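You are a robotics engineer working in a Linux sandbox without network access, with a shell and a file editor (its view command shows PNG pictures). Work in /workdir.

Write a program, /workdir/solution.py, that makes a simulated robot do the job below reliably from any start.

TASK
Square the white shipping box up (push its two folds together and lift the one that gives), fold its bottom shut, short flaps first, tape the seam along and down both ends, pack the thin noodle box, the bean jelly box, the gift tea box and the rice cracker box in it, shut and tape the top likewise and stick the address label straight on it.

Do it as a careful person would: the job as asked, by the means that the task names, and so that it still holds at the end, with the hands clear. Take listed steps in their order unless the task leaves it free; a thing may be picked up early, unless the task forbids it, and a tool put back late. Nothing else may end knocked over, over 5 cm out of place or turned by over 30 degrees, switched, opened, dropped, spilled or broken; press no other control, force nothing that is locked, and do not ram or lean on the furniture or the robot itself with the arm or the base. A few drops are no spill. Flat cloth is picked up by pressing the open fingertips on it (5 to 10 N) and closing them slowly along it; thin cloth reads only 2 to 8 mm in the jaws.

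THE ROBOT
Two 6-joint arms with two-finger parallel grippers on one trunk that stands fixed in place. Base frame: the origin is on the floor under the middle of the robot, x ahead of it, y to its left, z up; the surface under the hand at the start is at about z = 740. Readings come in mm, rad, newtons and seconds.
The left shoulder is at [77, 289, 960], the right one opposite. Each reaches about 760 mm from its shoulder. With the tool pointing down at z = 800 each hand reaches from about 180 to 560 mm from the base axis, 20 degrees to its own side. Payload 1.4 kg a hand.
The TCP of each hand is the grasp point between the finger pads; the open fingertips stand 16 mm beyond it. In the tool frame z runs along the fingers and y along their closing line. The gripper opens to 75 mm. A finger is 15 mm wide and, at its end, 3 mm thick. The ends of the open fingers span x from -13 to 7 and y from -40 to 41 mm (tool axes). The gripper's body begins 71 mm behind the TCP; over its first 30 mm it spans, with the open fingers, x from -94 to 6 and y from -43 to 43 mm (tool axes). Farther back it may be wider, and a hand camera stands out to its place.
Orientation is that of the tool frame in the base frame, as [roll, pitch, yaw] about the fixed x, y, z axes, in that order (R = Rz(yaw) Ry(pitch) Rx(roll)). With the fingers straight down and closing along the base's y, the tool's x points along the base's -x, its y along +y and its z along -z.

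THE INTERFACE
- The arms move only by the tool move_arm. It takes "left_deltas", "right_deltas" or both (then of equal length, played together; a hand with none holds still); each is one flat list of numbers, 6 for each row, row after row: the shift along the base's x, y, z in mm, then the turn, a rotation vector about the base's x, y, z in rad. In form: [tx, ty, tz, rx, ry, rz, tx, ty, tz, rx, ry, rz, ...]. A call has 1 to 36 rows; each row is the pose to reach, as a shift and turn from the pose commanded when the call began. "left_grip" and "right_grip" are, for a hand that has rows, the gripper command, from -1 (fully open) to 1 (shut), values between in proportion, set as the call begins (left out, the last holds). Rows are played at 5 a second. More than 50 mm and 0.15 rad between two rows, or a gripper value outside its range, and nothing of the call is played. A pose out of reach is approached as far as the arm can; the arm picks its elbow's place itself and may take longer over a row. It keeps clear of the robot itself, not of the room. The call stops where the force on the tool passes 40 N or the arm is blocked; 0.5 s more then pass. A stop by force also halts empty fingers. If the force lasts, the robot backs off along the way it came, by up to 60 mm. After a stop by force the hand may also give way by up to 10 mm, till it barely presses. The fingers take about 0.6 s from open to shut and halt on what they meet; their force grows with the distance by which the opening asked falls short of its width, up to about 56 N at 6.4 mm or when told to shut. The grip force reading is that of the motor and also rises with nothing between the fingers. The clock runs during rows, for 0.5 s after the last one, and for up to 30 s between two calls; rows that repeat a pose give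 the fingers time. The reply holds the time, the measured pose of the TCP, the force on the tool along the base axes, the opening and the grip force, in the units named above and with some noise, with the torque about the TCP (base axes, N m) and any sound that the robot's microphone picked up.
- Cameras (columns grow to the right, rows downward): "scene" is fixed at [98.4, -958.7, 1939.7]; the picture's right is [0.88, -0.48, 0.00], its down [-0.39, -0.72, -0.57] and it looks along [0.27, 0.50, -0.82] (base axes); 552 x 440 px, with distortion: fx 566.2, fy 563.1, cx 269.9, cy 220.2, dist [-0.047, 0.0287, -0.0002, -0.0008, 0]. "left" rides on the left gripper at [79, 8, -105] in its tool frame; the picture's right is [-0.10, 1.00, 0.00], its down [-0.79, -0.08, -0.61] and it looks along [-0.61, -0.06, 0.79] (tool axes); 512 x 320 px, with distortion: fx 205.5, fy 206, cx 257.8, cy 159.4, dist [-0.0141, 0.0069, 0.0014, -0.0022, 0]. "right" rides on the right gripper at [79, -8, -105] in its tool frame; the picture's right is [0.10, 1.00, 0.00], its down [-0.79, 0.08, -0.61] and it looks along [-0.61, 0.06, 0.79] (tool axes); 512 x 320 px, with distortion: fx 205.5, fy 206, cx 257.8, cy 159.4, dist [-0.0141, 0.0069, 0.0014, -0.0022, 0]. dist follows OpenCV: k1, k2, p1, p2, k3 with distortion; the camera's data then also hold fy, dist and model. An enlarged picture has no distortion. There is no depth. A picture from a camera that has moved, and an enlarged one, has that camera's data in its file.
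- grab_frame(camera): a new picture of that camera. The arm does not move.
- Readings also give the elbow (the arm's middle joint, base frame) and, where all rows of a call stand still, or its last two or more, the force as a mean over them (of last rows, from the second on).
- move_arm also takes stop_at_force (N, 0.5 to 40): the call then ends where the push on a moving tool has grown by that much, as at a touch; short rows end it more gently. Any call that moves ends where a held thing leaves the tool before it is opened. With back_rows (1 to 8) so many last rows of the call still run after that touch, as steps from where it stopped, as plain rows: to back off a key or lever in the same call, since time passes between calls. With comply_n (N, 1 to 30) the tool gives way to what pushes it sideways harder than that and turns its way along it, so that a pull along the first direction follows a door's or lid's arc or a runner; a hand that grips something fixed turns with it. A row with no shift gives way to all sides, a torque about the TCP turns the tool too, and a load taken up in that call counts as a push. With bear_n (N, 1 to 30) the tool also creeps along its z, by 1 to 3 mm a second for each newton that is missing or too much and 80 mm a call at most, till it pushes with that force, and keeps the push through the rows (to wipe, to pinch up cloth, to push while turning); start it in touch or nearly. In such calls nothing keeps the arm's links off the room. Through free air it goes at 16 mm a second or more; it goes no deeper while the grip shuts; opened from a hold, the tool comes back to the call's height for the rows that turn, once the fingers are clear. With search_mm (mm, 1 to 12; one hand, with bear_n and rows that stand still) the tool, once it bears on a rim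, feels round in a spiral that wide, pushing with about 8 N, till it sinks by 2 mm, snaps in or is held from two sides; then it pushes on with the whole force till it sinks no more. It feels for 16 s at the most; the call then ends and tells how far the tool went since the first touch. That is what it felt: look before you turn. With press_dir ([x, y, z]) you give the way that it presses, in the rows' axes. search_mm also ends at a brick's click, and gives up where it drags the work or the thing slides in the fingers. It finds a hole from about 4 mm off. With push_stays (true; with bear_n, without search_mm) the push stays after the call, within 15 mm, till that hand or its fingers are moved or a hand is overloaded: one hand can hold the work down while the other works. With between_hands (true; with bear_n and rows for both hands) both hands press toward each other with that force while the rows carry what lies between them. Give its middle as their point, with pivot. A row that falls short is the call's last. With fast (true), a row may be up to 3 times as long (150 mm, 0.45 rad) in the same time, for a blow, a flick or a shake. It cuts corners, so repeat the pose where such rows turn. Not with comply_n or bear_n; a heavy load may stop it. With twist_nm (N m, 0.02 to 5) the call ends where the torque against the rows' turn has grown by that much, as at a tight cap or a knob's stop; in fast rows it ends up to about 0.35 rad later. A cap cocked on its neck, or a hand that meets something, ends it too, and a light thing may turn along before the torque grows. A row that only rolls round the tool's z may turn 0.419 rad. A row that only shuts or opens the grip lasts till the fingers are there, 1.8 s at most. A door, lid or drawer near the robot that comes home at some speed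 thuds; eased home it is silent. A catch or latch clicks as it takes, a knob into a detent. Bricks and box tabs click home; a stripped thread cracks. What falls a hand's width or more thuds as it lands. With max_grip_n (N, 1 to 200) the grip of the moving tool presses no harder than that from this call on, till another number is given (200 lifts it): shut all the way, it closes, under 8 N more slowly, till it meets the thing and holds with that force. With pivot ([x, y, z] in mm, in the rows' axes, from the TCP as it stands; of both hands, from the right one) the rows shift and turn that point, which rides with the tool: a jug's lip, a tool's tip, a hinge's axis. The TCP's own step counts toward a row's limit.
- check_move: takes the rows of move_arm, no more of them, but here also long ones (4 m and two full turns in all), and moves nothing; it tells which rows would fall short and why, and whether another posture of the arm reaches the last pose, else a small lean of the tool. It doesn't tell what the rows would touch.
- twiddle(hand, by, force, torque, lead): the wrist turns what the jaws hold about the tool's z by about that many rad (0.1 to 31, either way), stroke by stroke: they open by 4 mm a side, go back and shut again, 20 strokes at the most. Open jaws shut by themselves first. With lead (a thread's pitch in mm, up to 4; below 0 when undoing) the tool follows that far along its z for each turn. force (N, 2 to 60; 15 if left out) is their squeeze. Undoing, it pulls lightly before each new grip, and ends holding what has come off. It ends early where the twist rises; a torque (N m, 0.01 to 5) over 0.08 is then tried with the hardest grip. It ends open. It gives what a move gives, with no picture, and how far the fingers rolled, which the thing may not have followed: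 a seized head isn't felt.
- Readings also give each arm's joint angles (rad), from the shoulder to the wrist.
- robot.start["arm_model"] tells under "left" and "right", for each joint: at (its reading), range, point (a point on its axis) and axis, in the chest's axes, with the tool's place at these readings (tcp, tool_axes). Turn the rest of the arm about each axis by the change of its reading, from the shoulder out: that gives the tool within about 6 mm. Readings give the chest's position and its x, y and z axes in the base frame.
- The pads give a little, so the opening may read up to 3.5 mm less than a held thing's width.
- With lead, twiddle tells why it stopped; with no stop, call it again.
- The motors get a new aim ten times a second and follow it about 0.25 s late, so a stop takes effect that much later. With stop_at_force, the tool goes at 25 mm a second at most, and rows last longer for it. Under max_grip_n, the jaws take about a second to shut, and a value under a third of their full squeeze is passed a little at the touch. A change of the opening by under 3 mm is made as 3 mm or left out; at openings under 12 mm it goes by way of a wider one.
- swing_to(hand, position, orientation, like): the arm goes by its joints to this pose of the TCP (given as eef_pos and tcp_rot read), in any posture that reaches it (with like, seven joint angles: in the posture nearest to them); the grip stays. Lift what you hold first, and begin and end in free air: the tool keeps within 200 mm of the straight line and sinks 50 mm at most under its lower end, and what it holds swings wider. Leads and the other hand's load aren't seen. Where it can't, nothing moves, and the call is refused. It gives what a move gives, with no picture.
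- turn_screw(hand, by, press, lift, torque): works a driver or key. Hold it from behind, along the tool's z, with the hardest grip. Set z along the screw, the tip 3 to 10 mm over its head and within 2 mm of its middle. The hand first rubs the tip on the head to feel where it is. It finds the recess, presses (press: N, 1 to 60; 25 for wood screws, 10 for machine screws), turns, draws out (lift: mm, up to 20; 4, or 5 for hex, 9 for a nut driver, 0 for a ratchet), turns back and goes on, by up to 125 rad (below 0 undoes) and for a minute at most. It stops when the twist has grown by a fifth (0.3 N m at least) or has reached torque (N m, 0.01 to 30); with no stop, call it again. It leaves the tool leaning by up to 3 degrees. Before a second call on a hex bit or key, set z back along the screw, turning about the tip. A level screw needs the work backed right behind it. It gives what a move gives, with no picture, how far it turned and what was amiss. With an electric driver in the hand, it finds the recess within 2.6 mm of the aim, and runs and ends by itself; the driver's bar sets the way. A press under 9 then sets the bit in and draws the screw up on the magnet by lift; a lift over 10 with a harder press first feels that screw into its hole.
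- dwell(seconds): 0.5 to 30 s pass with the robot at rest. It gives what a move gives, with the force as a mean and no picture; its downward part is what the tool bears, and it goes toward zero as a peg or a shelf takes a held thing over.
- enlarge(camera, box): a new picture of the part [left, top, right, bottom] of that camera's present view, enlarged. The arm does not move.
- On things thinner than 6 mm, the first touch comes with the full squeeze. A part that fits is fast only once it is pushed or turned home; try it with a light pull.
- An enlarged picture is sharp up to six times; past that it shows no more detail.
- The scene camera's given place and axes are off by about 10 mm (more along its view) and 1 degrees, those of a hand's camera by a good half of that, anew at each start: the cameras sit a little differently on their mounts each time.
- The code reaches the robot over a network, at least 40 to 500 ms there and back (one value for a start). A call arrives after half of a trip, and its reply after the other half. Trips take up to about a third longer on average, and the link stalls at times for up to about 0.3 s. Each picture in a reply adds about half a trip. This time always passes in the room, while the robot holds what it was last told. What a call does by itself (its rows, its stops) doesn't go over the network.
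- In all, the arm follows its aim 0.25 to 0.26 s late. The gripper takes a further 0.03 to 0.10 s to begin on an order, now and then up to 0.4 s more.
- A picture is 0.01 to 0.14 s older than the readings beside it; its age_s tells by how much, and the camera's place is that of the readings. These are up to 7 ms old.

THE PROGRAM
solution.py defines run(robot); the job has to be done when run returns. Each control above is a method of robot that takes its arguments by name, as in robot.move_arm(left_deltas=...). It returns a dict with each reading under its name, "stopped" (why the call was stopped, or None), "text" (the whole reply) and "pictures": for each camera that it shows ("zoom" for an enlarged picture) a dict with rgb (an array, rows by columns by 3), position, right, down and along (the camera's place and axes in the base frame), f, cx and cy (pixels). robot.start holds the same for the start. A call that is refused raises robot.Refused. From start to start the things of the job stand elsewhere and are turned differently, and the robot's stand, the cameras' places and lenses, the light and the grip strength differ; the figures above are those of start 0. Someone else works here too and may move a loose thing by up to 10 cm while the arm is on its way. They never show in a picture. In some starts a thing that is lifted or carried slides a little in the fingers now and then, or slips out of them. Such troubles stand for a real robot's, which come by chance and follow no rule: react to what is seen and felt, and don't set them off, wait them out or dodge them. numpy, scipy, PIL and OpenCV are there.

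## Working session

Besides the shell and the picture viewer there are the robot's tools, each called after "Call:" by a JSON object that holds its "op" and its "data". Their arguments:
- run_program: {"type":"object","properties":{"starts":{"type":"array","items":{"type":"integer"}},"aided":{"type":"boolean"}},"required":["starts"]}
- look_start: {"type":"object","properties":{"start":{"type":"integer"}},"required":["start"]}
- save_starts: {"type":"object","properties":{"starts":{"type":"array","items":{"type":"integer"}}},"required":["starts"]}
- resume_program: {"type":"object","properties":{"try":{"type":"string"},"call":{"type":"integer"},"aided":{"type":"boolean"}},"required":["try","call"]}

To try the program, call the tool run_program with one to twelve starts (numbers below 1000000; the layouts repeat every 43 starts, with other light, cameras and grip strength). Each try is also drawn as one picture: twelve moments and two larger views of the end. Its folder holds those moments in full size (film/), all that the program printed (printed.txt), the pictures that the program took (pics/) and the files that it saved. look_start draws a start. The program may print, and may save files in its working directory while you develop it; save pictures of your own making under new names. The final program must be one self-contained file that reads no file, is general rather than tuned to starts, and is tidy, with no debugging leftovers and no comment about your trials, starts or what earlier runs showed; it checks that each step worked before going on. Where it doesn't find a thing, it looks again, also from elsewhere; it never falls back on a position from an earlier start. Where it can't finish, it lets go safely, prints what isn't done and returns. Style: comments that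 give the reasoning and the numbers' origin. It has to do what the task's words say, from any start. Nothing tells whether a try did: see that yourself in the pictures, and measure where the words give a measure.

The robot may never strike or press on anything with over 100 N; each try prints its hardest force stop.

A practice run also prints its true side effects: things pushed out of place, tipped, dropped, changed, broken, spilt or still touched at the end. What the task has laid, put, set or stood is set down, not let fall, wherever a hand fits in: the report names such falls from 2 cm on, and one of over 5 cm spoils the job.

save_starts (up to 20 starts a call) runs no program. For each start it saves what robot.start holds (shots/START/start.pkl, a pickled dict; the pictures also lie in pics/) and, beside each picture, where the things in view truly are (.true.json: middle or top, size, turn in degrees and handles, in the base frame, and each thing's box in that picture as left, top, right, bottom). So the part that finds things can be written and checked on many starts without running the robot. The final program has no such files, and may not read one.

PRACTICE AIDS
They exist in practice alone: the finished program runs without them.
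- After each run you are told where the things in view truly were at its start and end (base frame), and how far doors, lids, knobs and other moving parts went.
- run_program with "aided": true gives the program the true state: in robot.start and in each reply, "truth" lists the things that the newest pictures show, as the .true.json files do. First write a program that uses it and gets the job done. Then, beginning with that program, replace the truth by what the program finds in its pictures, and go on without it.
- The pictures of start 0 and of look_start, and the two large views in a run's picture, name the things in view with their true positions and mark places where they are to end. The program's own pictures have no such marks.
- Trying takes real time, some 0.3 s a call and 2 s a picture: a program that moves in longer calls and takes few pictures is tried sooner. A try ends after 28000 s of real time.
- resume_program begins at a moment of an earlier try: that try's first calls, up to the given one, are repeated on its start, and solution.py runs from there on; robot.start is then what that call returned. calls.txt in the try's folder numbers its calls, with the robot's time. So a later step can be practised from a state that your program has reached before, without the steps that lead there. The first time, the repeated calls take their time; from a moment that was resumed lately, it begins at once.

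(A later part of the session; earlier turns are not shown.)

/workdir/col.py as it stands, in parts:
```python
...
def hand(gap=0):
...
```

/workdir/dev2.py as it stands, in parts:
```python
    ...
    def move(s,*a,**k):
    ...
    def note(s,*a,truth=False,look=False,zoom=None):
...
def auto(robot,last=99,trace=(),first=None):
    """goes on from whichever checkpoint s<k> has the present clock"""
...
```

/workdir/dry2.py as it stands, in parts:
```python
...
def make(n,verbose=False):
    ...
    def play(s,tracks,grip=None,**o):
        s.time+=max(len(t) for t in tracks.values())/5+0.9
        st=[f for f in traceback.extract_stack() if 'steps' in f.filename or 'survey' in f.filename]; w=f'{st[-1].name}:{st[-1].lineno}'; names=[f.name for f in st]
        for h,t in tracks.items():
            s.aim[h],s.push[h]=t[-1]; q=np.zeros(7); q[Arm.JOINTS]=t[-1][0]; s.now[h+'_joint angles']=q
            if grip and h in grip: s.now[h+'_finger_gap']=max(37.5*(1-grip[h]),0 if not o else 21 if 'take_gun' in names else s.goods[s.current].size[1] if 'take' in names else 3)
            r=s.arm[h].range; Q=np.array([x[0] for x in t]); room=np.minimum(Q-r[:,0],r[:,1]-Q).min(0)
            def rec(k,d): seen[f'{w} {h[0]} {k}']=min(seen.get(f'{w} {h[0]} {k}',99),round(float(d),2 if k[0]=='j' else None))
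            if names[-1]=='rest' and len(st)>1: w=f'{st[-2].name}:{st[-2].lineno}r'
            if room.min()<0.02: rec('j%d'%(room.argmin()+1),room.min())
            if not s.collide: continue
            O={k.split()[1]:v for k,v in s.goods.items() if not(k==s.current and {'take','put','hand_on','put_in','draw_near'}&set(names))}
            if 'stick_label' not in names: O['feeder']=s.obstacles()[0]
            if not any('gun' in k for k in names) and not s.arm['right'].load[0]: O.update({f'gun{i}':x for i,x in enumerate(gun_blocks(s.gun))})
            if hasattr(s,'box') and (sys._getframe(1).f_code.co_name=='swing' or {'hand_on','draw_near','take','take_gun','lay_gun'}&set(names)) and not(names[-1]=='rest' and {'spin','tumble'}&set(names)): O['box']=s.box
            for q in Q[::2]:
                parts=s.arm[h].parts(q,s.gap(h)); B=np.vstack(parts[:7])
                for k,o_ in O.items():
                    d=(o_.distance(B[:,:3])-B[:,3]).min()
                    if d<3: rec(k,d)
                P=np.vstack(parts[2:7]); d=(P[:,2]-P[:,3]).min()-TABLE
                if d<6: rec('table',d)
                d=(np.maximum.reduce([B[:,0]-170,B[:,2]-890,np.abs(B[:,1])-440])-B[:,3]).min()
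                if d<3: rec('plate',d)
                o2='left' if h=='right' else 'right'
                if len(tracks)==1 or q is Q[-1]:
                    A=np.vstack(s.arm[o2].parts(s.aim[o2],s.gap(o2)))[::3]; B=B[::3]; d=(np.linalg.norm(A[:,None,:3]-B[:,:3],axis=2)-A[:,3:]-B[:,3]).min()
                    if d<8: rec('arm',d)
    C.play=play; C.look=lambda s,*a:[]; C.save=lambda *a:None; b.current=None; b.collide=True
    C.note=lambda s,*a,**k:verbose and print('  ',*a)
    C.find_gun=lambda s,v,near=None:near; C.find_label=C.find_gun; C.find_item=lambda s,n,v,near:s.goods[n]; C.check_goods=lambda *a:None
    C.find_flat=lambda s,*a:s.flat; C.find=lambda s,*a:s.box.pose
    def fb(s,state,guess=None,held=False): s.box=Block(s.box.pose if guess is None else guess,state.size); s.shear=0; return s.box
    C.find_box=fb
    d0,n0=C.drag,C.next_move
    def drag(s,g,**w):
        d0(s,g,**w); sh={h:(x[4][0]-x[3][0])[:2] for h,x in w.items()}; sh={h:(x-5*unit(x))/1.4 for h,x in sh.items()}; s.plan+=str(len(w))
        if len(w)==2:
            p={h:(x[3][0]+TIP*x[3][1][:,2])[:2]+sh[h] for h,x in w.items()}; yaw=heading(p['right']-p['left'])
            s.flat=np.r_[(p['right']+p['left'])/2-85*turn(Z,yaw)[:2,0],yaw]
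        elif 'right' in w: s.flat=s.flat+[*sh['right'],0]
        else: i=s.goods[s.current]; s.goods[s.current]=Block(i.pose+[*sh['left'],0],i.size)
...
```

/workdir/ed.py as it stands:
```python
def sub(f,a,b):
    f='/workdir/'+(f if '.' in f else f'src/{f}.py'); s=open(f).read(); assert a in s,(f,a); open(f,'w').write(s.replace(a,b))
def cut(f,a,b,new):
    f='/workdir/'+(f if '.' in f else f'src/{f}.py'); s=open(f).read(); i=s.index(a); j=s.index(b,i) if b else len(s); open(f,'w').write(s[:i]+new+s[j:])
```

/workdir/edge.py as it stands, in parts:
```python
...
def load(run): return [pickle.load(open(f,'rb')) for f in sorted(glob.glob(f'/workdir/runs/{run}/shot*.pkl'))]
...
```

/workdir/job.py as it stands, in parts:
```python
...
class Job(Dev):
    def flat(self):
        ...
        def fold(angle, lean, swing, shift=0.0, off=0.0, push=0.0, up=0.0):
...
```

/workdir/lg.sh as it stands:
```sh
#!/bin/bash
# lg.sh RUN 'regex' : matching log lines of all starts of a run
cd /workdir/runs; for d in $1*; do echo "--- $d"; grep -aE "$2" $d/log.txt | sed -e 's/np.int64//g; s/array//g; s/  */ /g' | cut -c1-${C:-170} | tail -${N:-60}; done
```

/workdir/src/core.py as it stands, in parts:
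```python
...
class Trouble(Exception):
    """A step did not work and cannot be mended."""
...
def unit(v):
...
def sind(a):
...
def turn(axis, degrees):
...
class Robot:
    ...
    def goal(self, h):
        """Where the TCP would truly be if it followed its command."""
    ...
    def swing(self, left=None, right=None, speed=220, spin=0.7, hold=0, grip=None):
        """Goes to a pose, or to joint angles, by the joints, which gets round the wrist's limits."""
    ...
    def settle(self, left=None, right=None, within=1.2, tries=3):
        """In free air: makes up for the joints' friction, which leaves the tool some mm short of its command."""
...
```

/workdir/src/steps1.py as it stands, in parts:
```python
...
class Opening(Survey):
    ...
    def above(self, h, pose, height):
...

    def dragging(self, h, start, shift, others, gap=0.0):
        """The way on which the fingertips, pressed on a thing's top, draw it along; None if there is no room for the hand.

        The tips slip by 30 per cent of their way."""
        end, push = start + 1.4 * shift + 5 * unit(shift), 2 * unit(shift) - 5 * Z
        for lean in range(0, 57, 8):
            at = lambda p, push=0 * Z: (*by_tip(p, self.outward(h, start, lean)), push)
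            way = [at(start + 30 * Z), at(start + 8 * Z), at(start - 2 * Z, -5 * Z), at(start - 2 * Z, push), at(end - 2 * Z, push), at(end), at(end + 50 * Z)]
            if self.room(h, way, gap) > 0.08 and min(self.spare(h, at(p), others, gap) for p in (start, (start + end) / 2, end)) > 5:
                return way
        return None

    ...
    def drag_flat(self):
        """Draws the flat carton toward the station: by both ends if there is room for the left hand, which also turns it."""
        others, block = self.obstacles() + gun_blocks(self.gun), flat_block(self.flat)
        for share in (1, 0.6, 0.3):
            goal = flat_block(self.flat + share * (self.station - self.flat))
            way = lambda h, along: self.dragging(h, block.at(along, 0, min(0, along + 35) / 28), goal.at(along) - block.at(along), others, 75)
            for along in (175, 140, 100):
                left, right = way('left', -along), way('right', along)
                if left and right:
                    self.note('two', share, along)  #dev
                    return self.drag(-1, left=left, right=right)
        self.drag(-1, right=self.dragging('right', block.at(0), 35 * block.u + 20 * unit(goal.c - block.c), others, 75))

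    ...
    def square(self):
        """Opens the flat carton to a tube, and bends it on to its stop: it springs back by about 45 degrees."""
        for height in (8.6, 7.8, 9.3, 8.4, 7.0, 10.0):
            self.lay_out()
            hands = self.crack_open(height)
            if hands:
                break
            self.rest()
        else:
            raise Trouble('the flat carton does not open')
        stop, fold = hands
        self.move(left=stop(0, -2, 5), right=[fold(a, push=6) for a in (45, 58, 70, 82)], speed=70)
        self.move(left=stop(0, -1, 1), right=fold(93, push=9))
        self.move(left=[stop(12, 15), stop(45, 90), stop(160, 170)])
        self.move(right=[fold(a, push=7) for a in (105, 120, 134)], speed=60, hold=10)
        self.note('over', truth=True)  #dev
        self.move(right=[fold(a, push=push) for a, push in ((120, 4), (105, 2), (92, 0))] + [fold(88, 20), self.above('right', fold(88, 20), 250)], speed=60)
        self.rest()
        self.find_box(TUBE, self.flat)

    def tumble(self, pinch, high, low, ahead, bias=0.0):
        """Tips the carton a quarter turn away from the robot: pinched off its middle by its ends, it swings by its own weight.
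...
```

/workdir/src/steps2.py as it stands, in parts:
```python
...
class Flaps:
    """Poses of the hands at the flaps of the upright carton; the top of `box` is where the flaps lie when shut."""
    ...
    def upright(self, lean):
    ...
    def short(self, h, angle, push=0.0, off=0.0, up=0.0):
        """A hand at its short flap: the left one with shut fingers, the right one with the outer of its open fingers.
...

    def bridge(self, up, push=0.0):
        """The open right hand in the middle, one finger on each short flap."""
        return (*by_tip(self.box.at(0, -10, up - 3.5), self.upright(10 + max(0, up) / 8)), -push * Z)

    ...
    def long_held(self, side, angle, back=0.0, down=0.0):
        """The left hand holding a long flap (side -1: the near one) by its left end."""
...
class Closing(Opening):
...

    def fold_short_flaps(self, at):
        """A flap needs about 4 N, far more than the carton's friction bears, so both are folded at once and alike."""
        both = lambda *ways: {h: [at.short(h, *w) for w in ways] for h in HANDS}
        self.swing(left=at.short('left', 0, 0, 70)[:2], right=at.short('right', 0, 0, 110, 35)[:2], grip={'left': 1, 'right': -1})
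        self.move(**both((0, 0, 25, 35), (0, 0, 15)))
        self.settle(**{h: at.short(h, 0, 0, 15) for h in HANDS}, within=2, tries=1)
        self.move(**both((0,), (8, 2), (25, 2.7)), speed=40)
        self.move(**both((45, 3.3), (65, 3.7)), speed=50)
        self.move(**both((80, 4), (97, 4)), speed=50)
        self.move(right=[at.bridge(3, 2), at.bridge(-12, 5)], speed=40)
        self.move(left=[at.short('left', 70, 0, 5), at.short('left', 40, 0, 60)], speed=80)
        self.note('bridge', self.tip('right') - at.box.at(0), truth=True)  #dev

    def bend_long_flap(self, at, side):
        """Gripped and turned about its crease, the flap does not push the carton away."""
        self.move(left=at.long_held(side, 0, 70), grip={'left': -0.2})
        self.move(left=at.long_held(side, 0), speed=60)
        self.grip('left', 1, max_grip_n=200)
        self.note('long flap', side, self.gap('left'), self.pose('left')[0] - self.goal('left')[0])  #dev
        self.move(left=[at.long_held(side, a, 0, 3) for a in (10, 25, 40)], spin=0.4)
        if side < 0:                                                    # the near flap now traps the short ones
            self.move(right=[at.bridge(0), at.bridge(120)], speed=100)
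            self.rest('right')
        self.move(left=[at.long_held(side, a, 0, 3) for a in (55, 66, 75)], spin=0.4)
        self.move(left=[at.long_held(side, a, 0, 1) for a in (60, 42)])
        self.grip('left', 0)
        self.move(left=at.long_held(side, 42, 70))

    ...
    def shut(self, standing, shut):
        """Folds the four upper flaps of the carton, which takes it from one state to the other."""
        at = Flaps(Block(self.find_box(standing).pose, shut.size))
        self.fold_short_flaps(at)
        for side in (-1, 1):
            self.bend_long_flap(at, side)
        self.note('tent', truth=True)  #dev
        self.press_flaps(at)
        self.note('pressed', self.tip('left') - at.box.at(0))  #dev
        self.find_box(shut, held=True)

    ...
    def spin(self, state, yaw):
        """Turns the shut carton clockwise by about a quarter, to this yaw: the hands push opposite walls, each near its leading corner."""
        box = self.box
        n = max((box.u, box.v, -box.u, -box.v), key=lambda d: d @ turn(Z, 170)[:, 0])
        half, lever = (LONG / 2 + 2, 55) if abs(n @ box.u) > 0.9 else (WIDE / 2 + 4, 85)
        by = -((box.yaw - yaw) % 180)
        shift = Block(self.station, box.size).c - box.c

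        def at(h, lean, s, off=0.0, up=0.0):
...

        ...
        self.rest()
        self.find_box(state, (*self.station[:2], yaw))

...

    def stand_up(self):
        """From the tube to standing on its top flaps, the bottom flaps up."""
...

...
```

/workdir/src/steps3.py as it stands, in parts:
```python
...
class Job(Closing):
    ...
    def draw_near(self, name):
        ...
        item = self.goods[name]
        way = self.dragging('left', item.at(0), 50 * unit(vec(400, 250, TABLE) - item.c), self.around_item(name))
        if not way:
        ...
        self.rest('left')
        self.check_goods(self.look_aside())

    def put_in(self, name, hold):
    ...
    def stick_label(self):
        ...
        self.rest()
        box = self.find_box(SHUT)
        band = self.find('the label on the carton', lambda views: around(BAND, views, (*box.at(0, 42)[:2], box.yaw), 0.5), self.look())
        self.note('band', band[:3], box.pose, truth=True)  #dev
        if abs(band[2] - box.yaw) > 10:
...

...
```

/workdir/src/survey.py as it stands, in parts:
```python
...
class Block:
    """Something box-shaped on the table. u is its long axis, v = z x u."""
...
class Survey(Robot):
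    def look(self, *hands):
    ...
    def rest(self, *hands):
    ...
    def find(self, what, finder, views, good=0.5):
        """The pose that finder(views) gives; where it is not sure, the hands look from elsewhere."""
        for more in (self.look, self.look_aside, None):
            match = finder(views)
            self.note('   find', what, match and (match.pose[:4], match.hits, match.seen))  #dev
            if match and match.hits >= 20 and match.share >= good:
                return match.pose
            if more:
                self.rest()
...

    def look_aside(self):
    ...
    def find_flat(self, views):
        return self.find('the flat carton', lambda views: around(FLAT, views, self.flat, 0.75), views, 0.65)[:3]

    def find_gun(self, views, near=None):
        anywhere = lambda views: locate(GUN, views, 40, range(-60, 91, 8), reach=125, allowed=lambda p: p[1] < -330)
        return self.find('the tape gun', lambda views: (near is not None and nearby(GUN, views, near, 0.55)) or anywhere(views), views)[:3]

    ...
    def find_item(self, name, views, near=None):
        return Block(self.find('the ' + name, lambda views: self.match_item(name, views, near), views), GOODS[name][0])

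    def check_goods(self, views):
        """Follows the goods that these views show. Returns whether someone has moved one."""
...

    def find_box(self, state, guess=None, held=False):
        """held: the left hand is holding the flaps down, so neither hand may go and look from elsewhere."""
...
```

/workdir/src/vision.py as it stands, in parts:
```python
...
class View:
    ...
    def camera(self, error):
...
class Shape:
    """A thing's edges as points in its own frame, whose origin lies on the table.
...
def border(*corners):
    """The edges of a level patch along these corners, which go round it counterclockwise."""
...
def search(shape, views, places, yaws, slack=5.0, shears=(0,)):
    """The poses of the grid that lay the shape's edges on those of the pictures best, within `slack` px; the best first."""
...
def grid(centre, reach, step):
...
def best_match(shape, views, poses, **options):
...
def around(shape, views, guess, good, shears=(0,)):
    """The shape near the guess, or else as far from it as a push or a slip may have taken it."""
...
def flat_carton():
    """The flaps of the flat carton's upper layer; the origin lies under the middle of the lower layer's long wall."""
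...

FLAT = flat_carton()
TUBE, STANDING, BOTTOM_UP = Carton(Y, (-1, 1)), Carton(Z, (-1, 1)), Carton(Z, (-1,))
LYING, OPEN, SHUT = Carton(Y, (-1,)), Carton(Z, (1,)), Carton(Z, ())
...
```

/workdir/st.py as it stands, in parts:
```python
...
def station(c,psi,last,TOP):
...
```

```bash
cd /workdir && ./lg.sh 067 '\] flat|two|span|the carton|FAILED|checkpoint s3|MOVED' | cut -c1-130; for n in 0 11; do sed -n '/== 4/,$p' runs/067_start$n/log.txt | sed -e 's/  */ /g; s/[a-z]*T=-*[01] //g; s/backW=[0-9]* //; s/leftW=[0-9]* //' | cut -c1-150 | head -22; done; python3 - <<'E'
import glob,pickle
for n in (0,11):
    f=sorted(glob.glob(f'/workdir/runs/067_start{n}/shot*.pkl')); print([i for i,x in enumerate(f) if 'fold_short' in pickle.load(open(x,'rb'))['tag']])
E
```

```text
--- 067_start0
[73 143s] flat [ 400. -203.3 -99.5] [ 400. -265. -90.]
[74 143s] two 1 175
[80 161s] flat [ 395.3 -279.2 -84.9] [ 400. -265. -90.]
[92 184s] span 408.76 17.09
[103 206s] find the carton (([ 397.6, -286.3, -84.5, 5.8]), 206, (408))
[120 232s] find the carton (([ 396.7, -270.6, -89.9, 6.7]), 210, (428))
## checkpoint s3 call 120 t 232.3
[123 232s] find the carton (([ 396.8, -270.8, -89.8, 6.3]), 214, (428))
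--- 067_start11
[73 143s] MOVED [('thin noodle box', ([389.3, 257. , 87.2]), ([386.7, 269.5, 88.4]))]
[73 143s] flat [ 296.4 -115.7 -90.2] [ 400. -275. -90.]
[74 143s] two 0.6 175
[80 161s] MOVED [('thin noodle box', ([386.7, 269.5, 88.4]), ([388.4, 257.2, 87.1]))]
[80 161s] flat [ 373.3 -237. -90.7] [ 400. -275. -90.]
[81 161s] two 1 175
[87 180s] flat [ 409.9 -288. -90. ] [ 400. -275. -90.]
[97 201s] span 406.38 16.78
[108 223s] find the carton (([ 409. , -293.3, -90.4, 6.9]), 245, (426))
[125 249s] find the carton (([ 398.1, -280.6, -90.2, 7.2]), 277, (426))
## checkpoint s3 call 125 t 249.4
[128 249s] find the carton (([ 398.1, -280.6, -90.2, 7.3]), 267, (426))
--- 067_start4
[75 138s] flat [ 441.8 -238.1 -78.1] [ 406. -285. -90.]
[76 138s] two 1 175
[82 156s] flat [ 406.2 -308.8 -92.4] [ 406. -285. -90.]
[83 156s] two 1 175
[89 174s] flat [ 403.8 -284.1 -88. ] [ 406. -285. -90.]
[99 195s] span 406.58 15.01
[110 216s] find the carton (([ 408.8, -284. , -88.6, 7.1]), 265, (418))
[127 242s] find the carton (([ 403.7, -289. , -90.4, 7.9]), 259, (388))
## checkpoint s3 call 127 t 241.6
[130 242s] find the carton (([ 403.7, -289. , -90.4, 7.9]), 255, (388))
--- 067_start9
[73 147s] flat [ 407.5 -273.4 -58.9] [ 400. -265. -90.]
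[74 147s] two 1 175
[80 166s] flat [ 424.9 -295.9 -97.7] [ 400. -265. -90.]
[81 166s] two 1 175
[87 185s] flat [ 401. -255.4 -88.2] [ 400. -265. -90.]
[98 208s] span 406.47 15.38
[109 230s] find the carton (([ 398.7, -261.1, -88.2, 6.3]), 229, (414))
[126 257s] find the carton (([ 467.5, -267.3, -86.5, 8.7]), 283, (416))
## checkpoint s3 call 126 t 256.9
[129 257s] find the carton (([ 467.4, -267.2, -86.5, 8.7]), 276, (416))
FAILED folding the bottom shut Trouble('the left hand cannot reach [ 480. -183. 1013.] (-0.07, [0.73, 1.06, 0.36, 0.84, 0.95, -0.5
== 4 folding the bottom shut
[120 232s] box [247. 177. 274.]
 ang backB=-0 frontB=0 rightB=0 rightW=84 ('box', [318.0, -259.0, 876.0], -89.0, 90)
[123 232s] find the carton (array([ 396.8, -270.8, -89.8, 6.3]), 214, np.int64(428))
[125 240s] fold_short_flaps:53 l [ 383.1 -130. 997.6] e=[ 0.9 -0.2 3.8] r [ 384.9 -371.1 993.7] e=[ 1.9 -0.9 -0.1]
 ang backB=-0 frontB=0 leftB=-0 rightB=0 rightW=84 ('box', [318.0, -259.0, 876.0], -89.0, 90)
[128 244s] fold_short_flaps:55 l [ 388. -167.8 988.1] e=[ 5.3 7. -1.5] r [ 384.3 -334.9 989. ] e=[ 1.2 -8.9 0.9]
 ang backB=-0 frontB=0 leftB=17 rightB=14 rightW=83 ('box', [316.0, -260.0, 876.0], -89.0, 90)
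[130 246s] fold_short_flaps:56 l [ 387.5 -197. 962.8] e=[4.7 7.4 7.5] r [ 386.6 -309.9 960.4] e=[ 3.4 -11.3 8.5]
 ang backB=-3 frontB=-4 leftB=50 rightB=48 rightW=84 ('box', [317.0, -262.0, 876.0], -90.0, 90)
[132 248s] fold_short_flaps:57 l [ 391.1 -207.7 939.7] e=[ 8.2 -4.2 15.8] r [ 384.8 -305.9 923.3] e=[ 1.9 -4.1 3.8]
 ang backB=-2 frontB=-2 leftB=79 rightB=91 rightW=88 ('box', [319.0, -268.0, 876.0], -91.0, 90)
[134 251s] fold_short_flaps:58 r [ 384.6 -281.8 912.4] e=[ -1.8 -10.3 -1.4]
 ang backB=-2 frontB=-1 leftB=80 rightB=99 rightW=88 ('box', [319.0, -268.0, 876.0], -91.0, 90)
[136 254s] fold_short_flaps:59 l [ 383.8 -145.7 1019. ] e=[ 1.5 -0.4 -0.9]
 ang backB=-2 frontB=-1 leftB=76 rightB=99 rightW=88 ('box', [319.0, -268.0, 876.0], -91.0, 90)
[137 254s] bridge [-12.2 -11. -16.9]
 ang backB=-2 frontB=-1 leftB=76 rightB=99 rightW=88 ('box', [319.0, -268.0, 876.0], -91.0, 90)
[141 260s] long flap -1 2.8 [-0.2 0.5 -1.1]
[151 282s] long flap 1 0.0 [-0.7 2.2 2.7]
[156 292s] tent
 ang backB=-1 frontB=5 leftB=56 rightB=66 rightW=90 ('box', [301.0, -251.0, 876.0], -122.0, 90)
== 4 folding the bottom shut
[125 249s] box [247. 177. 274.]
 ang backB=-0 frontB=0 rightB=-0 rightW=83 ('box', [323.0, -266.0, 876.0], -90.0, 90)
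[128 249s] find the carton (array([ 398.1, -280.6, -90.2, 7.3]), 267, np.int64(426))
[130 258s] fold_short_flaps:53 l [ 384.8 -138.4 998.3] e=[0.3 1.1 4.5] r [ 385.7 -381.5 991.9] e=[ 2.1 -1.5 -1.9]
 ang backB=-0 frontB=0 leftB=0 rightB=-0 rightW=83 ('box', [323.0, -266.0, 876.0], -90.0, 90)
[133 261s] fold_short_flaps:55 l [ 383.7 -182. 987.8] e=[-0.7 2.6 -1.8] r [ 386. -340. 989.2] e=[ 2.1 -4.4 1.1]
 ang backB=-2 frontB=-2 leftB=4 rightB=7 rightW=58 ('box', [274.0, -262.0, 876.0], -65.0, 90)
[135 264s] fold_short_flaps:56 l [ 386.3 -213.9 975.2] e=[ 2. 0.5 19.3] r [ 380.4 -312.6 949.7] e=[-3.3 -4.7 -2.1]
 ang backB=-8 frontB=-3 leftB=5 rightB=9 rightW=34 ('box', [299.0, -217.0, 876.0], -63.0, 90)
[137 266s] fold_short_flaps:57 l [ 395.4 -214. 960.9] e=[10.7 -0.6 36.5] r [ 391.6 -312.5 934.3] e=[ 7.1 -1.1 14.7]
 ang backB=-12 backT=2 frontB=-6 leftB=8 rightB=9 rightW=31 ('box', [310.0, -208.0, 879.0], -62.0, 91)
[139 269s] fold_short_flaps:58 r [ 405.5 -292.1 931. ] e=[ 16.2 -11.1 16.8]
 ang backB=-15 backT=4 frontB=-6 leftB=9 rightB=8 rightT=-2 rightW=30 ('box', [318.0, -213.0, 880.0], -55.0, 92)
[141 272s] fold_short_flaps:59 l [ 384.5 -156.1 1016. ] e=[ 0.1 -1.2 -3.8]
 ang backB=-15 backT=4 frontB=-6 leftB=1 rightB=7 rightT=-2 rightW=30 ('box', [316.0, -217.0, 879.0], -51.0, 92)
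[142 272s] bridge [ 6.8 -7.1 0.2]
 ang backB=-15 backT=4 frontB=-6 leftB=1 rightB=7 rightT=-2 rightW=30 ('box', [316.0, -217.0, 879.0], -51.0, 92)
[146 278s] long flap -1 0.0 [-10.7 3.1 3.3]
[156 299s] long flap 1 0.0 [2.3 1.1 2.1]
[161 310s] tent
 ang backB=-5 frontB=-0 leftB=1 rightB=1 rightW=54 ('box', [298.0, -331.0, 876.0], -43.0, 90)
[48, 49, 50, 51, 52, 53, 54]
[51, 52, 53, 54, 55, 56, 57]
```

```bash
cd /workdir && python3 mont.py 067_start0 "*range(48,57)" 3 520; sed -n '/^12[3-9]\|^1[34][0-9]/p' runs/067_start0/moves.txt | sed -e 's/  */ /g' | cut -c1-230 | head -24
```

```text
/workdir/runs/067_start0 65
124 238.6 fold_short_flaps:52 l tip=[380.5 -74.6 995.1] d=[-1.6 0.4 1.4] F=[ 3.3 -1.3 2.1] g=0.0 r tip=[ 384.1 -465.9 1027.6] d=[ 0.6 -0.3 -0.7] F=[0.3 0.3 0.3] g=74.9 
125 240.3 fold_short_flaps:53 l tip=[ 383.1 -130. 997.6] d=[ 0.6 -0. 3.4] F=[-0.5 0.1 1. ] g=0.0 r tip=[ 384.9 -371.1 993.7] d=[ 1.5 -0.8 -0.1] F=[ 4.8 -4.1 3. ] g=74.9 
127 241.5 fold_short_flaps:54 l tip=[ 382.2 -129.1 992.6] d=[0.5 0.6 2.5] F=[0.4 0.4 0.1] g=0.0 r tip=[ 382.5 -370.1 993.3] d=[ 0.9 -0.7 -0.8] F=[ 1.6 -1.5 0.9] g=74.9 
128 243.8 fold_short_flaps:55 l tip=[ 388. -167.8 988.1] d=[10.1 12.8 1.5] F=[-2.7 7.8 -0.1] g=0.0 r tip=[ 384.3 -334.9 989. ] d=[ 3.1 -19. 4.5] F=[-1.6 -4.9 0.8] g=74.9 
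130 246.3 fold_short_flaps:56 l tip=[ 387.5 -197. 962.8] d=[12.6 2.8 32.9] F=[ 4.8 -0.3 7.2] g=0.0 r tip=[ 386.6 -309.9 960.4] d=[ 7.5 -17.7 16.6] F=[ 0. -3. 6.1] g=74.9 
132 248.5 fold_short_flaps:57 l tip=[ 391.1 -207.7 939.7] d=[ 16.1 -18.5 51.4] F=[-3.9 5.4 3.4] g=0.0 r tip=[ 384.8 -305.9 923.3] d=[ 6.9 -1.9 12.6] F=[-1.4 -0.1 3.8] g=74.9 
134 251.3 fold_short_flaps:58 r tip=[ 384.6 -281.8 912.4] d=[ 4.2 -9.8 9. ] F=[-0.3 -0.3 2.1] g=74.9 
136 254.3 fold_short_flaps:59 l tip=[ 383.8 -145.7 1019. ] d=[ 1. -0.4 -1.1] F=[-0.3 -1. -2.9] g=0.0 
139 256.5 bend_long_flap:64 l tip=[ 310.2 -116. 998.9] d=[ 0.7 -1.4 -1.2] F=[ 4.2 -4. 0.1] g=44.4 
140 258.4 bend_long_flap:65 l tip=[ 308.9 -183.1 991.5] d=[-0.5 1.2 1. ] F=[-2. 3.5 -0.6] g=44.4 
141 260.1 bend_long_flap:66 l tip=[ 309.2 -183.5 990. ] d=[-0.1 0.9 -0.4] F=[-0.5 1.4 -0.1] g=2.8 
142 263.1 bend_long_flap:68 l tip=[ 355.9 -183.9 994.2] d=[ 8.2 -3.3 40.1] F=[-7.4 8.2 6.3] g=5.6 
143 265.6 bend_long_flap:70 r tip=[ 387. -271.4 1043.9] d=[ 0.6 -0.1 -1.6] F=[-4.4 -2.3 -5.8] g=74.9 
144 268.3 rest:50 r tip=[ 354.3 -553.5 1036.1] d=[-0.7 0.6 1.5] F=[-0.1 1.8 -0.9] g=0.0 
145 270.8 bend_long_flap:72 l tip=[ 401. -185.2 1019.5] d=[31.6 -1.5 93.8] F=[ 2.7 1.4 12. ] g=3.1 
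146 272.7 bend_long_flap:73 l tip=[ 352.7 -196. 1027. ] d=[ 1.1 -11.8 58.6] F=[ 1.9 -5. 5.5] g=2.8 
147 274.5 bend_long_flap:74 l tip=[ 350.7 -186. 985.5] d=[-0.8 -3.1 17.8] F=[0.2 0.1 2.1] g=37.8 
148 275.9 bend_long_flap:75 l tip=[ 359.5 -114.9 980.9] d=[ 0.6 -0.3 -0.9] F=[ 3.6 -4.5 -0.2] g=37.8 
149 278.0 bend_long_flap:64 l tip=[ 481.6 -114.7 1001.4] d=[-1.6 -0.4 1.1] F=[-4.3 2.2 -0.3] g=44.8 
```

View /workdir/v/a.png

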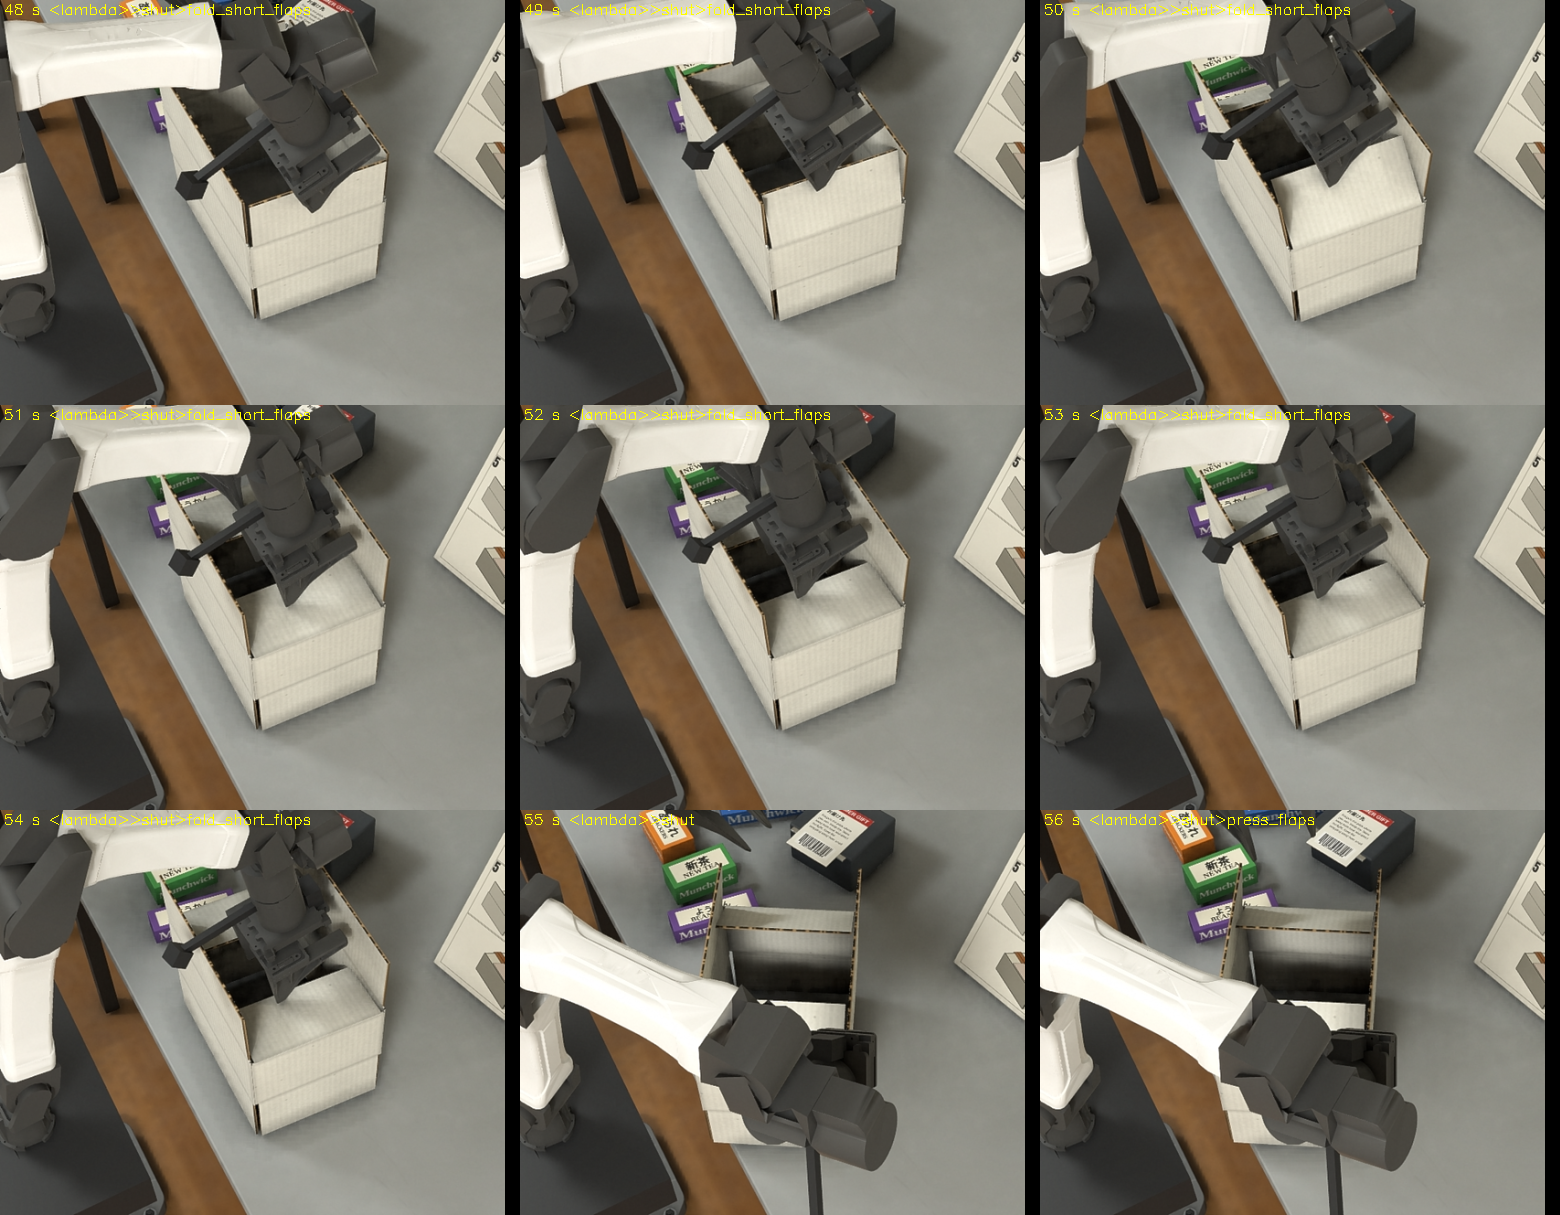

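```bash
cd /workdir
python3 - <<'E'
from ed import *
sub('steps1','''    def dragging(self, h, start, shift, others, gap=0.0):
        """The way on which the fingertips, pressed on a thing's top, draw it along; None if there is no room for the hand.

        The tips slip by 30 per cent of their way."""
        end, push = start + 1.4 * shift + 5 * unit(shift), 2 * unit(shift) - 5 * Z''','''    def dragging(self, h, start, shift, others, gap=0.0):
        """The way on which the fingertips, pressed on a thing's top, draw it along; None if there is no room for the hand."""
        end, push = start + shift, 1.5 * unit(shift) - 5 * Z''')
sub('steps1',"35 * block.u + 20 * unit(goal.c - block.c)","50 * block.u + 30 * unit(goal.c - block.c)")
sub('steps3',"50 * unit(vec(400, 250","70 * unit(vec(400, 250")
sub('dry2.py',"sh={h:(x-5*unit(x))/1.4 for h,x in sh.items()}; ","")
sub('steps1','''for a, push in ((120, 4), (105, 2), (92, 0))] + [fold(88, 20), self.above('right', fold(88, 20), 250)], speed=60)''',
'''for a, push in ((120, 4), (105, 2), (97, 0))] + [fold(97, up=25)], speed=50)
        self.move(right=self.above('right', fold(97), 260))''')
# find returns the match
sub('survey','''        """The pose that finder(views) gives; where it is not sure, the hands look from elsewhere."""''','''        """The match that finder(views) gives; where it is not sure, the hands look from elsewhere."""''')
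sub('survey','''                return match.pose
''','''                return match
''')
sub('survey',"views, 0.65)[:3]","views, 0.65).pose[:3]")
sub('survey',"or anywhere(views), views)[:3]","or anywhere(views), views).pose[:3]")
sub('survey',"near), views), GOODS","near), views).pose, GOODS")
sub('steps3',"0.5), self.look())\n","0.5), self.look()).pose\n")
sub('survey',"self.note('   find', what, match and (match.pose[:4], match.hits, match.seen))","self.note('   find', what, match and (match.pose[:4], match.hits, int(match.seen), round(match.score)))")
cut('survey','    def find_box(',None,'''    def find_box(self, *states, guess=None):
        """Finds the carton, and returns which of these states it is in."""
        guess = self.box.pose if guess is None else guess
        finder = lambda views: max((around(state, views, guess, 0.42, state.shears) for state in states), key=lambda match: match.score)
        self.note('box', truth=True)  #dev
        match = self.find('the carton', finder, self.look(), 0.38)
        self.box, self.shear = Block(match.pose, match.shape.size), match.pose[3]
        return match.shape

    def follow_box(self, shape, hand, spread=(6, 6, 3)):
        """Corrects the carton's place by what a hand sees of it in the midst of its work. Returns the share of the edges found."""
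        views, pose = self.look(hand), self.box.pose
        match = best_match(shape, views, [pose] + search(shape, views, grid(pose, 2.5 * max(spread), 3), [pose[2]], 3), spread=spread)
        self.note('   follow', pose, match.pose[:3], match.hits, int(match.seen))  #dev
        if match.hits >= 15 and match.share >= 0.4:
            self.box = Block(match.pose, self.box.size)
        return match.share
''')
sub('steps1',"self.find_box(TUBE, self.flat)","self.find_box(TUBE, guess=self.flat)")
sub('steps2',"self.find_box(state, (*self.station[:2], yaw))","self.find_box(state, guess=(*self.station[:2], yaw))")
sub('steps3',"        box = self.find_box(SHUT)\n","        self.find_box(SHUT)\n        box = self.box\n")
sub('steps3',"""        self.check_goods(self.look_aside())
        for _ in range(24):""","""        self.straighten(OPEN)
        self.check_goods(self.look_aside())
        for _ in range(24):""")
cut('steps2','    def fold_short_flaps(','    def bend_long_flap(','''    def straighten(self, state):
        """Sets the carton square on the station, held by two adjoining flaps: sheared by 7 degrees, it would buckle under the folding."""
        def hands(pose, shear=0.0, off=0.0, up=0.0):
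            at = Flaps(Block(pose, state.size - (85 - up) * Z))
            p, R, _ = at.long_held(-1, 0, off)
            return dict(left=(p - 87 * sind(shear) * at.u, R), right=(at.box.at(LONG / 2, 0, 60 + off), turn(Z, -shear) @ at.upright(18)))

        for slack in (1, 1.3, 1.6, 2):
            self.find_box(state)
            pose, shear = self.box.pose, self.shear
            if (np.abs(np.r_[pose - self.station, shear]) < slack * vec(12, 12, 4, 2.5)).all():
                return
            self.swing(**hands(pose, shear, 70), grip={'left': -0.2, 'right': -0.2})
            self.move(**hands(pose, shear), speed=60)
            self.move(**hands(pose, shear), hold=4, grip={'left': 1, 'right': 1}, max_grip_n=200)
            self.note('straighten', self.gap('left'), self.gap('right'))  #dev
            if min(self.gap(h) for h in HANDS) > 1.5:                   # both have their flap
                way = [hands(pose, shear, up=4), hands(self.station, -1, up=4), hands(self.station, -1)]
                self.move(**{h: [w[h] for w in way] for h in HANDS}, speed=50, spin=0.2)
                self.box = Block(self.station, state.size)
            self.move(**{h: self.goal(h) for h in HANDS}, hold=3, grip={'left': 0, 'right': 0})
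            self.move(**{h: (p - 70 * R[:, 2], R) for h in HANDS for p, R in [self.goal(h)]})
            self.rest()
        raise Trouble('the carton does not stay square on its place')

    def fold_short_flaps(self):
        """A flap needs about 4 N, far more than the carton's friction bears, so both are folded at once and alike."""
        at = Flaps(self.box)
        both = lambda *ways: {h: [at.short(h, *w) for w in ways] for h in HANDS}
        self.swing(left=at.short('left', 0, 0, 70)[:2], right=at.short('right', 0, 0, 110, 35)[:2], grip={'left': 1, 'right': -1})
        self.move(**both((0, 0, 25, 35), (0, 0, 15)))
        self.settle(**{h: at.short(h, 0, 0, 15) for h in HANDS}, within=2, tries=1)
        self.move(**both((0,), (8, 2), (25, 2.7)), speed=40)
        self.move(**both((45, 3.3), (65, 4)), speed=50)
        self.move(**both((80, 4.5), (94, 4.5)), speed=50)
        push = 4.5
        while push < 9 and self.tip('left')[2] > at.box.at(0)[2] - 1:   # the right finger has to pass over this flap
            push += 0.7
            self.move(left=at.short('left', 94, push))
        # The open fingers reach only 6 mm on to each flap, so the hand looks where the gap between the two is.
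        self.follow_box(short_flap_ends(at.box.size[2] - 5), 'right', (1, 6, 2))
        at, beside = Flaps(self.box), 0.0
        for _ in range(4):
            self.move(right=at.bridge(2, 3, beside), speed=40)
            miss = (at.box.c - self.tip('right')) @ at.u
            if abs(miss) < 1.5:
                break
            beside += 0.8 * miss
        self.move(right=at.bridge(-10, 5, beside / 2), speed=40)
        self.move(left=[at.short('left', 70, 0, 5), at.short('left', 40, 0, 60)], speed=80)
        self.note('bridge', push, beside, self.tip('right') - at.box.at(0), truth=True, look='right')  #dev

''')
sub('steps2','''    def bridge(self, up, push=0.0):''','''    def bridge(self, up, push=0.0, along=0.0):''')
sub('steps2','self.box.at(0, -10, up - 3.5)','self.box.at(along, -14, up - 3.5)')
cut('steps2',"        at = Flaps(Block(self.find_box(standing)","        for side in (-1, 1):",'''        self.straighten(standing)
        self.box = Block(self.box.pose, shut.size)
        self.fold_short_flaps()
        at = Flaps(self.box)
''')
sub('steps2',"self.find_box(shut, held=True)","self.follow_box(shut, 'right')")
cut('steps2','    def stand_up(',None,'''    def tip_over(self, before, after, *how):
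        for _ in range(3):
            self.tumble(*how)
            if self.find_box(before, after, guess=self.station) is after:
                return
        raise Trouble('the carton does not tip over')

    def stand_up(self):
        """From the tube to standing on its top flaps, the bottom flaps up."""
        self.tip_over(TUBE, STANDING, (-33, 35), 183, 168, -50, 5)

    def turn_over(self):
        self.tip_over(BOTTOM_UP, LYING, (-60, 117), 193, 148, 15)
        self.tip_over(LYING, OPEN, (3, 40), 106, 92, -48)
''')
sub('vision','''FLAT = flat_carton()
''','''def short_flap_ends(height):
    """The free edges of the two short flaps when they lie flat."""
    return Shape(white, border((34, 78, height), (34, -78, height)) + border((-34, -78, height), (-34, 78, height)), 6)


FLAT = flat_carton()
''')
cut('dry2.py',"    C.find_flat=","    d0,n0=",'''    C.find_flat=lambda s,*a:s.flat; C.find=lambda s,*a:s.box; C.follow_box=lambda *a:1
    def fb(s,*states,guess=None):
        state=states[-1]; s.box=Block(s.box.pose if guess is None else guess,state.size); s.shear=0
        if state is STANDING and not hasattr(s,'once'): s.box=Block(s.box.pose+[65,0,3],state.size); s.once=1
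        return state
    C.find_box=fb
''')
sub('dry2.py',"else s.goods[s.current].size[1] if 'take' in names else 3)","else s.goods[s.current].size[1] if 'take' in names else 3)") if 0 else None
E
cd /workdir; python3 dry2.py 0 7 2>&1 | cut -c1-500; grep -n "tumble" runs/067_start9/moves.txt runs/067_start4/moves.txt | sed -e 's/  */ /g; s/F=[^]]*\]//g' | cut -d: -f3- | cut -c1-190; grep -A3 "\] top" runs/067_start{9,4,0,11}/log.txt | grep -o "('box.*"
```

```text
0 ok 1020 [ 400. -255.  -90.] [ 270.4 -714.5    0. ] 2hn pn pj pt hc pc  straighten:61 r j4 0.02 (5s)
7 folding the bottom shut: the right hand cannot reach [ 471. -395. 1059.] (-0.01, [-0.23, 0.61, 0.67, 1.55, 1.48, -0.27]) <lambda>:227 shut:130 straighten:61 104 [ 400. -275.  -90.] [ 303.5 -730.2    3. ] 2  (1s)
110 235.2 tumble:328 l tip=[358. -85. 939.6] d=[-2.4 2.9 -0.4]  g=0.0 r tip=[ 371.5 -436.9 941.5] d=[-0.1 -0.8 1.2]  g=0.0 
111 237.2 tumble:329 l tip=[ 361.6 -124. 771.1] d=[0.1 1.8 0.3]  g=0.0 r tip=[ 370.6 -400.1 781.2] d=[ 0.2 -1.8 2.1]  g=0.0 
112 238.2 tumble:330 l tip=[ 363.3 -128.1 772.6] d=[1.9 0.3 1.3]  g=0.0 r tip=[ 369.8 -397.7 778.2] d=[ 0.1 -1.7 1.5]  g=0.0 
113 239.1 tumble:330 l tip=[ 361. -126.5 770. ] d=[ 2.1 -0.4 1.2]  g=0.0 
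114 240.1 tumble:330 r tip=[ 369.5 -397.2 778.9] d=[-0. 0.1 1.2]  g=0.0 
115 241.7 tumble:331 l tip=[ 362.4 -137.3 770.8] d=[ 0.5 6.4 -0.4]  g=0.0 r tip=[ 373.1 -388.1 777.1] d=[ 3.5 -8.3 -1.6]  g=0.0 
116 243.2 tumble:332 l tip=[ 362. -139. 771.3] d=[ -0.9 30.1 -27.5]  g=0.0 r tip=[ 371.2 -386.1 779.1] d=[ 15.6 -33.2 -8.3]  g=0.0 
118 248.2 tumble:334 l tip=[ 348.9 -140. 916.6] d=[ 2.4 27.2 -26.5]  g=0.0 r tip=[ 350.7 -386.9 918.8] d=[ 9.4 -27.3 -14.6]  g=0.0 
120 249.9 tumble:336 l tip=[ 348.6 -141.1 914. ] d=[ 1.7 26.8 -14.9]  g=0.0 r tip=[ 348.9 -388.1 912.4] d=[ 8. -28.6 -5.7]  g=0.0 
121 252.1 tumble:337 l tip=[ 350. -110.6 905.4] d=[-0.7 -0.1 -2.3]  g=0.0 r tip=[ 349.6 -418.3 907.4] d=[-0.3 0.2 -0.4]  g=0.0 
122 253.3 tumble:338 l tip=[348.4 -90.6 935.2] d=[-1.5 -0.1 -4.2]  g=0.0 r tip=[ 349.9 -437.3 939.8] d=[-0. 1.6 0.4]  g=0.0 
111 221.2 tumble:328 l tip=[ 372.3 -109.6 940.3] d=[1.5 1.6 0.8]  g=0.0 r tip=[ 379.8 -459.5 940.9] d=[-0.1 -0.9 1. ]  g=0.0 
112 223.0 tumble:329 l tip=[ 371.3 -146.6 770.4] d=[-0.2 2.9 -0.6]  g=0.0 r tip=[ 380.6 -422.2 781.6] d=[ 1.4 -1.3 2.7]  g=0.0 
113 223.9 tumble:330 l tip=[ 375. -150.2 773.4] d=[2.1 1. 1.7]  g=0.0 r tip=[ 377.2 -420.3 778.8] d=[-0.1 -1.2 2. ]  g=0.0 
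114 224.8 tumble:330 l tip=[ 372.3 -149.7 769.4] d=[1.8 0.1 0.3]  g=0.0 r tip=[ 377.9 -419.2 777.7] d=[-1.5 -0.3 0.5]  g=0.0 
115 225.6 tumble:330 l tip=[ 372.5 -148.2 769.3] d=[ 1.6 0.5 -1.8]  g=0.0 r tip=[ 380.4 -420.9 777.3] d=[-0.3 -0.1 -1. ]  g=0.0 
116 227.1 tumble:331 l tip=[ 373.8 -160.6 770.1] d=[ 1.1 6.4 -1.4]  g=0.0 r tip=[ 380.9 -411.2 776.9] d=[ 2.1 -8.3 -2. ]  g=0.0 
117 228.6 tumble:332 l tip=[ 374.4 -161.9 771.3] d=[ 3.3 29.5 -27.1]  g=0.0 r tip=[ 378.2 -408.8 777.1] d=[ 13.5 -36.7 -8.5]  g=0.0 
119 233.3 tumble:334 l tip=[ 355.6 -159.6 918. ] d=[ 5.9 27.9 -24.7]  g=0.0 r tip=[ 353.7 -405.9 918.1] d=[ 7. -29.3 -13.9]  g=0.0 
121 234.8 tumble:336 l tip=[ 355.4 -160.3 911.8] d=[ 5.6 27.8 -16.5]  g=0.0 r tip=[ 353.8 -406.3 911.8] d=[ 7.4 -30. -5.4]  g=0.0 
122 236.8 tumble:337 l tip=[ 355.4 -131.6 905.4] d=[-0.5 -0.8 -2.8]  g=0.0 r tip=[ 354.9 -437.8 907.2] d=[-1. 1.1 -0.8]  g=0.0 
123 237.9 tumble:338 l tip=[ 354.8 -111.1 934.6] d=[-1. -0.5 -5.4]  g=0.0 r tip=[ 354.4 -457.1 940.9] d=[-1.6 1.8 1. ]  g=0.0 
('box', [330.0, -259.0, 867.0], -90.0, 69)
('box', [334.0, -273.0, 881.0], -90.0, 91)
('box', [317.0, -259.0, 882.0], -90.0, 92)
('box', [321.0, -265.0, 883.0], -90.0, 92)
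```

```bash
cd /workdir && python3 - <<'E'
from ed import *
sub('steps2','at.upright(18)','at.upright(30)')
sub('steps2','183, 168, -50, 5','193, 168, -50, 5')
sub('steps2','193, 148, 15','200, 148, 15')
sub('steps2','106, 92, -48','113, 92, -48')
E
python3 dry2.py 0 7 14 2>&1 | cut -c1-500; cat > solution.py <<'E'
import sys; sys.path.insert(0,'/workdir')
from dev2 import *
def run(robot): auto(robot,4,('fold_short_flaps','press_flaps','bend_long_flap'))
E
```

```text
0 ok 1022 [ 400. -255.  -90.] [ 270.4 -714.5    0. ] 2hn pn pj pt hc pc   (5s)
7 ok 1021 [ 400. -275.  -90.] [ 303.5 -730.2    3. ] 2pj hn pn ht pt pc   (6s)
14 ok 1040 [ 415. -265.  -90.] [ 332.2 -730.4    6. ] 2hn pn pj ht pt hc pc   (6s)
```

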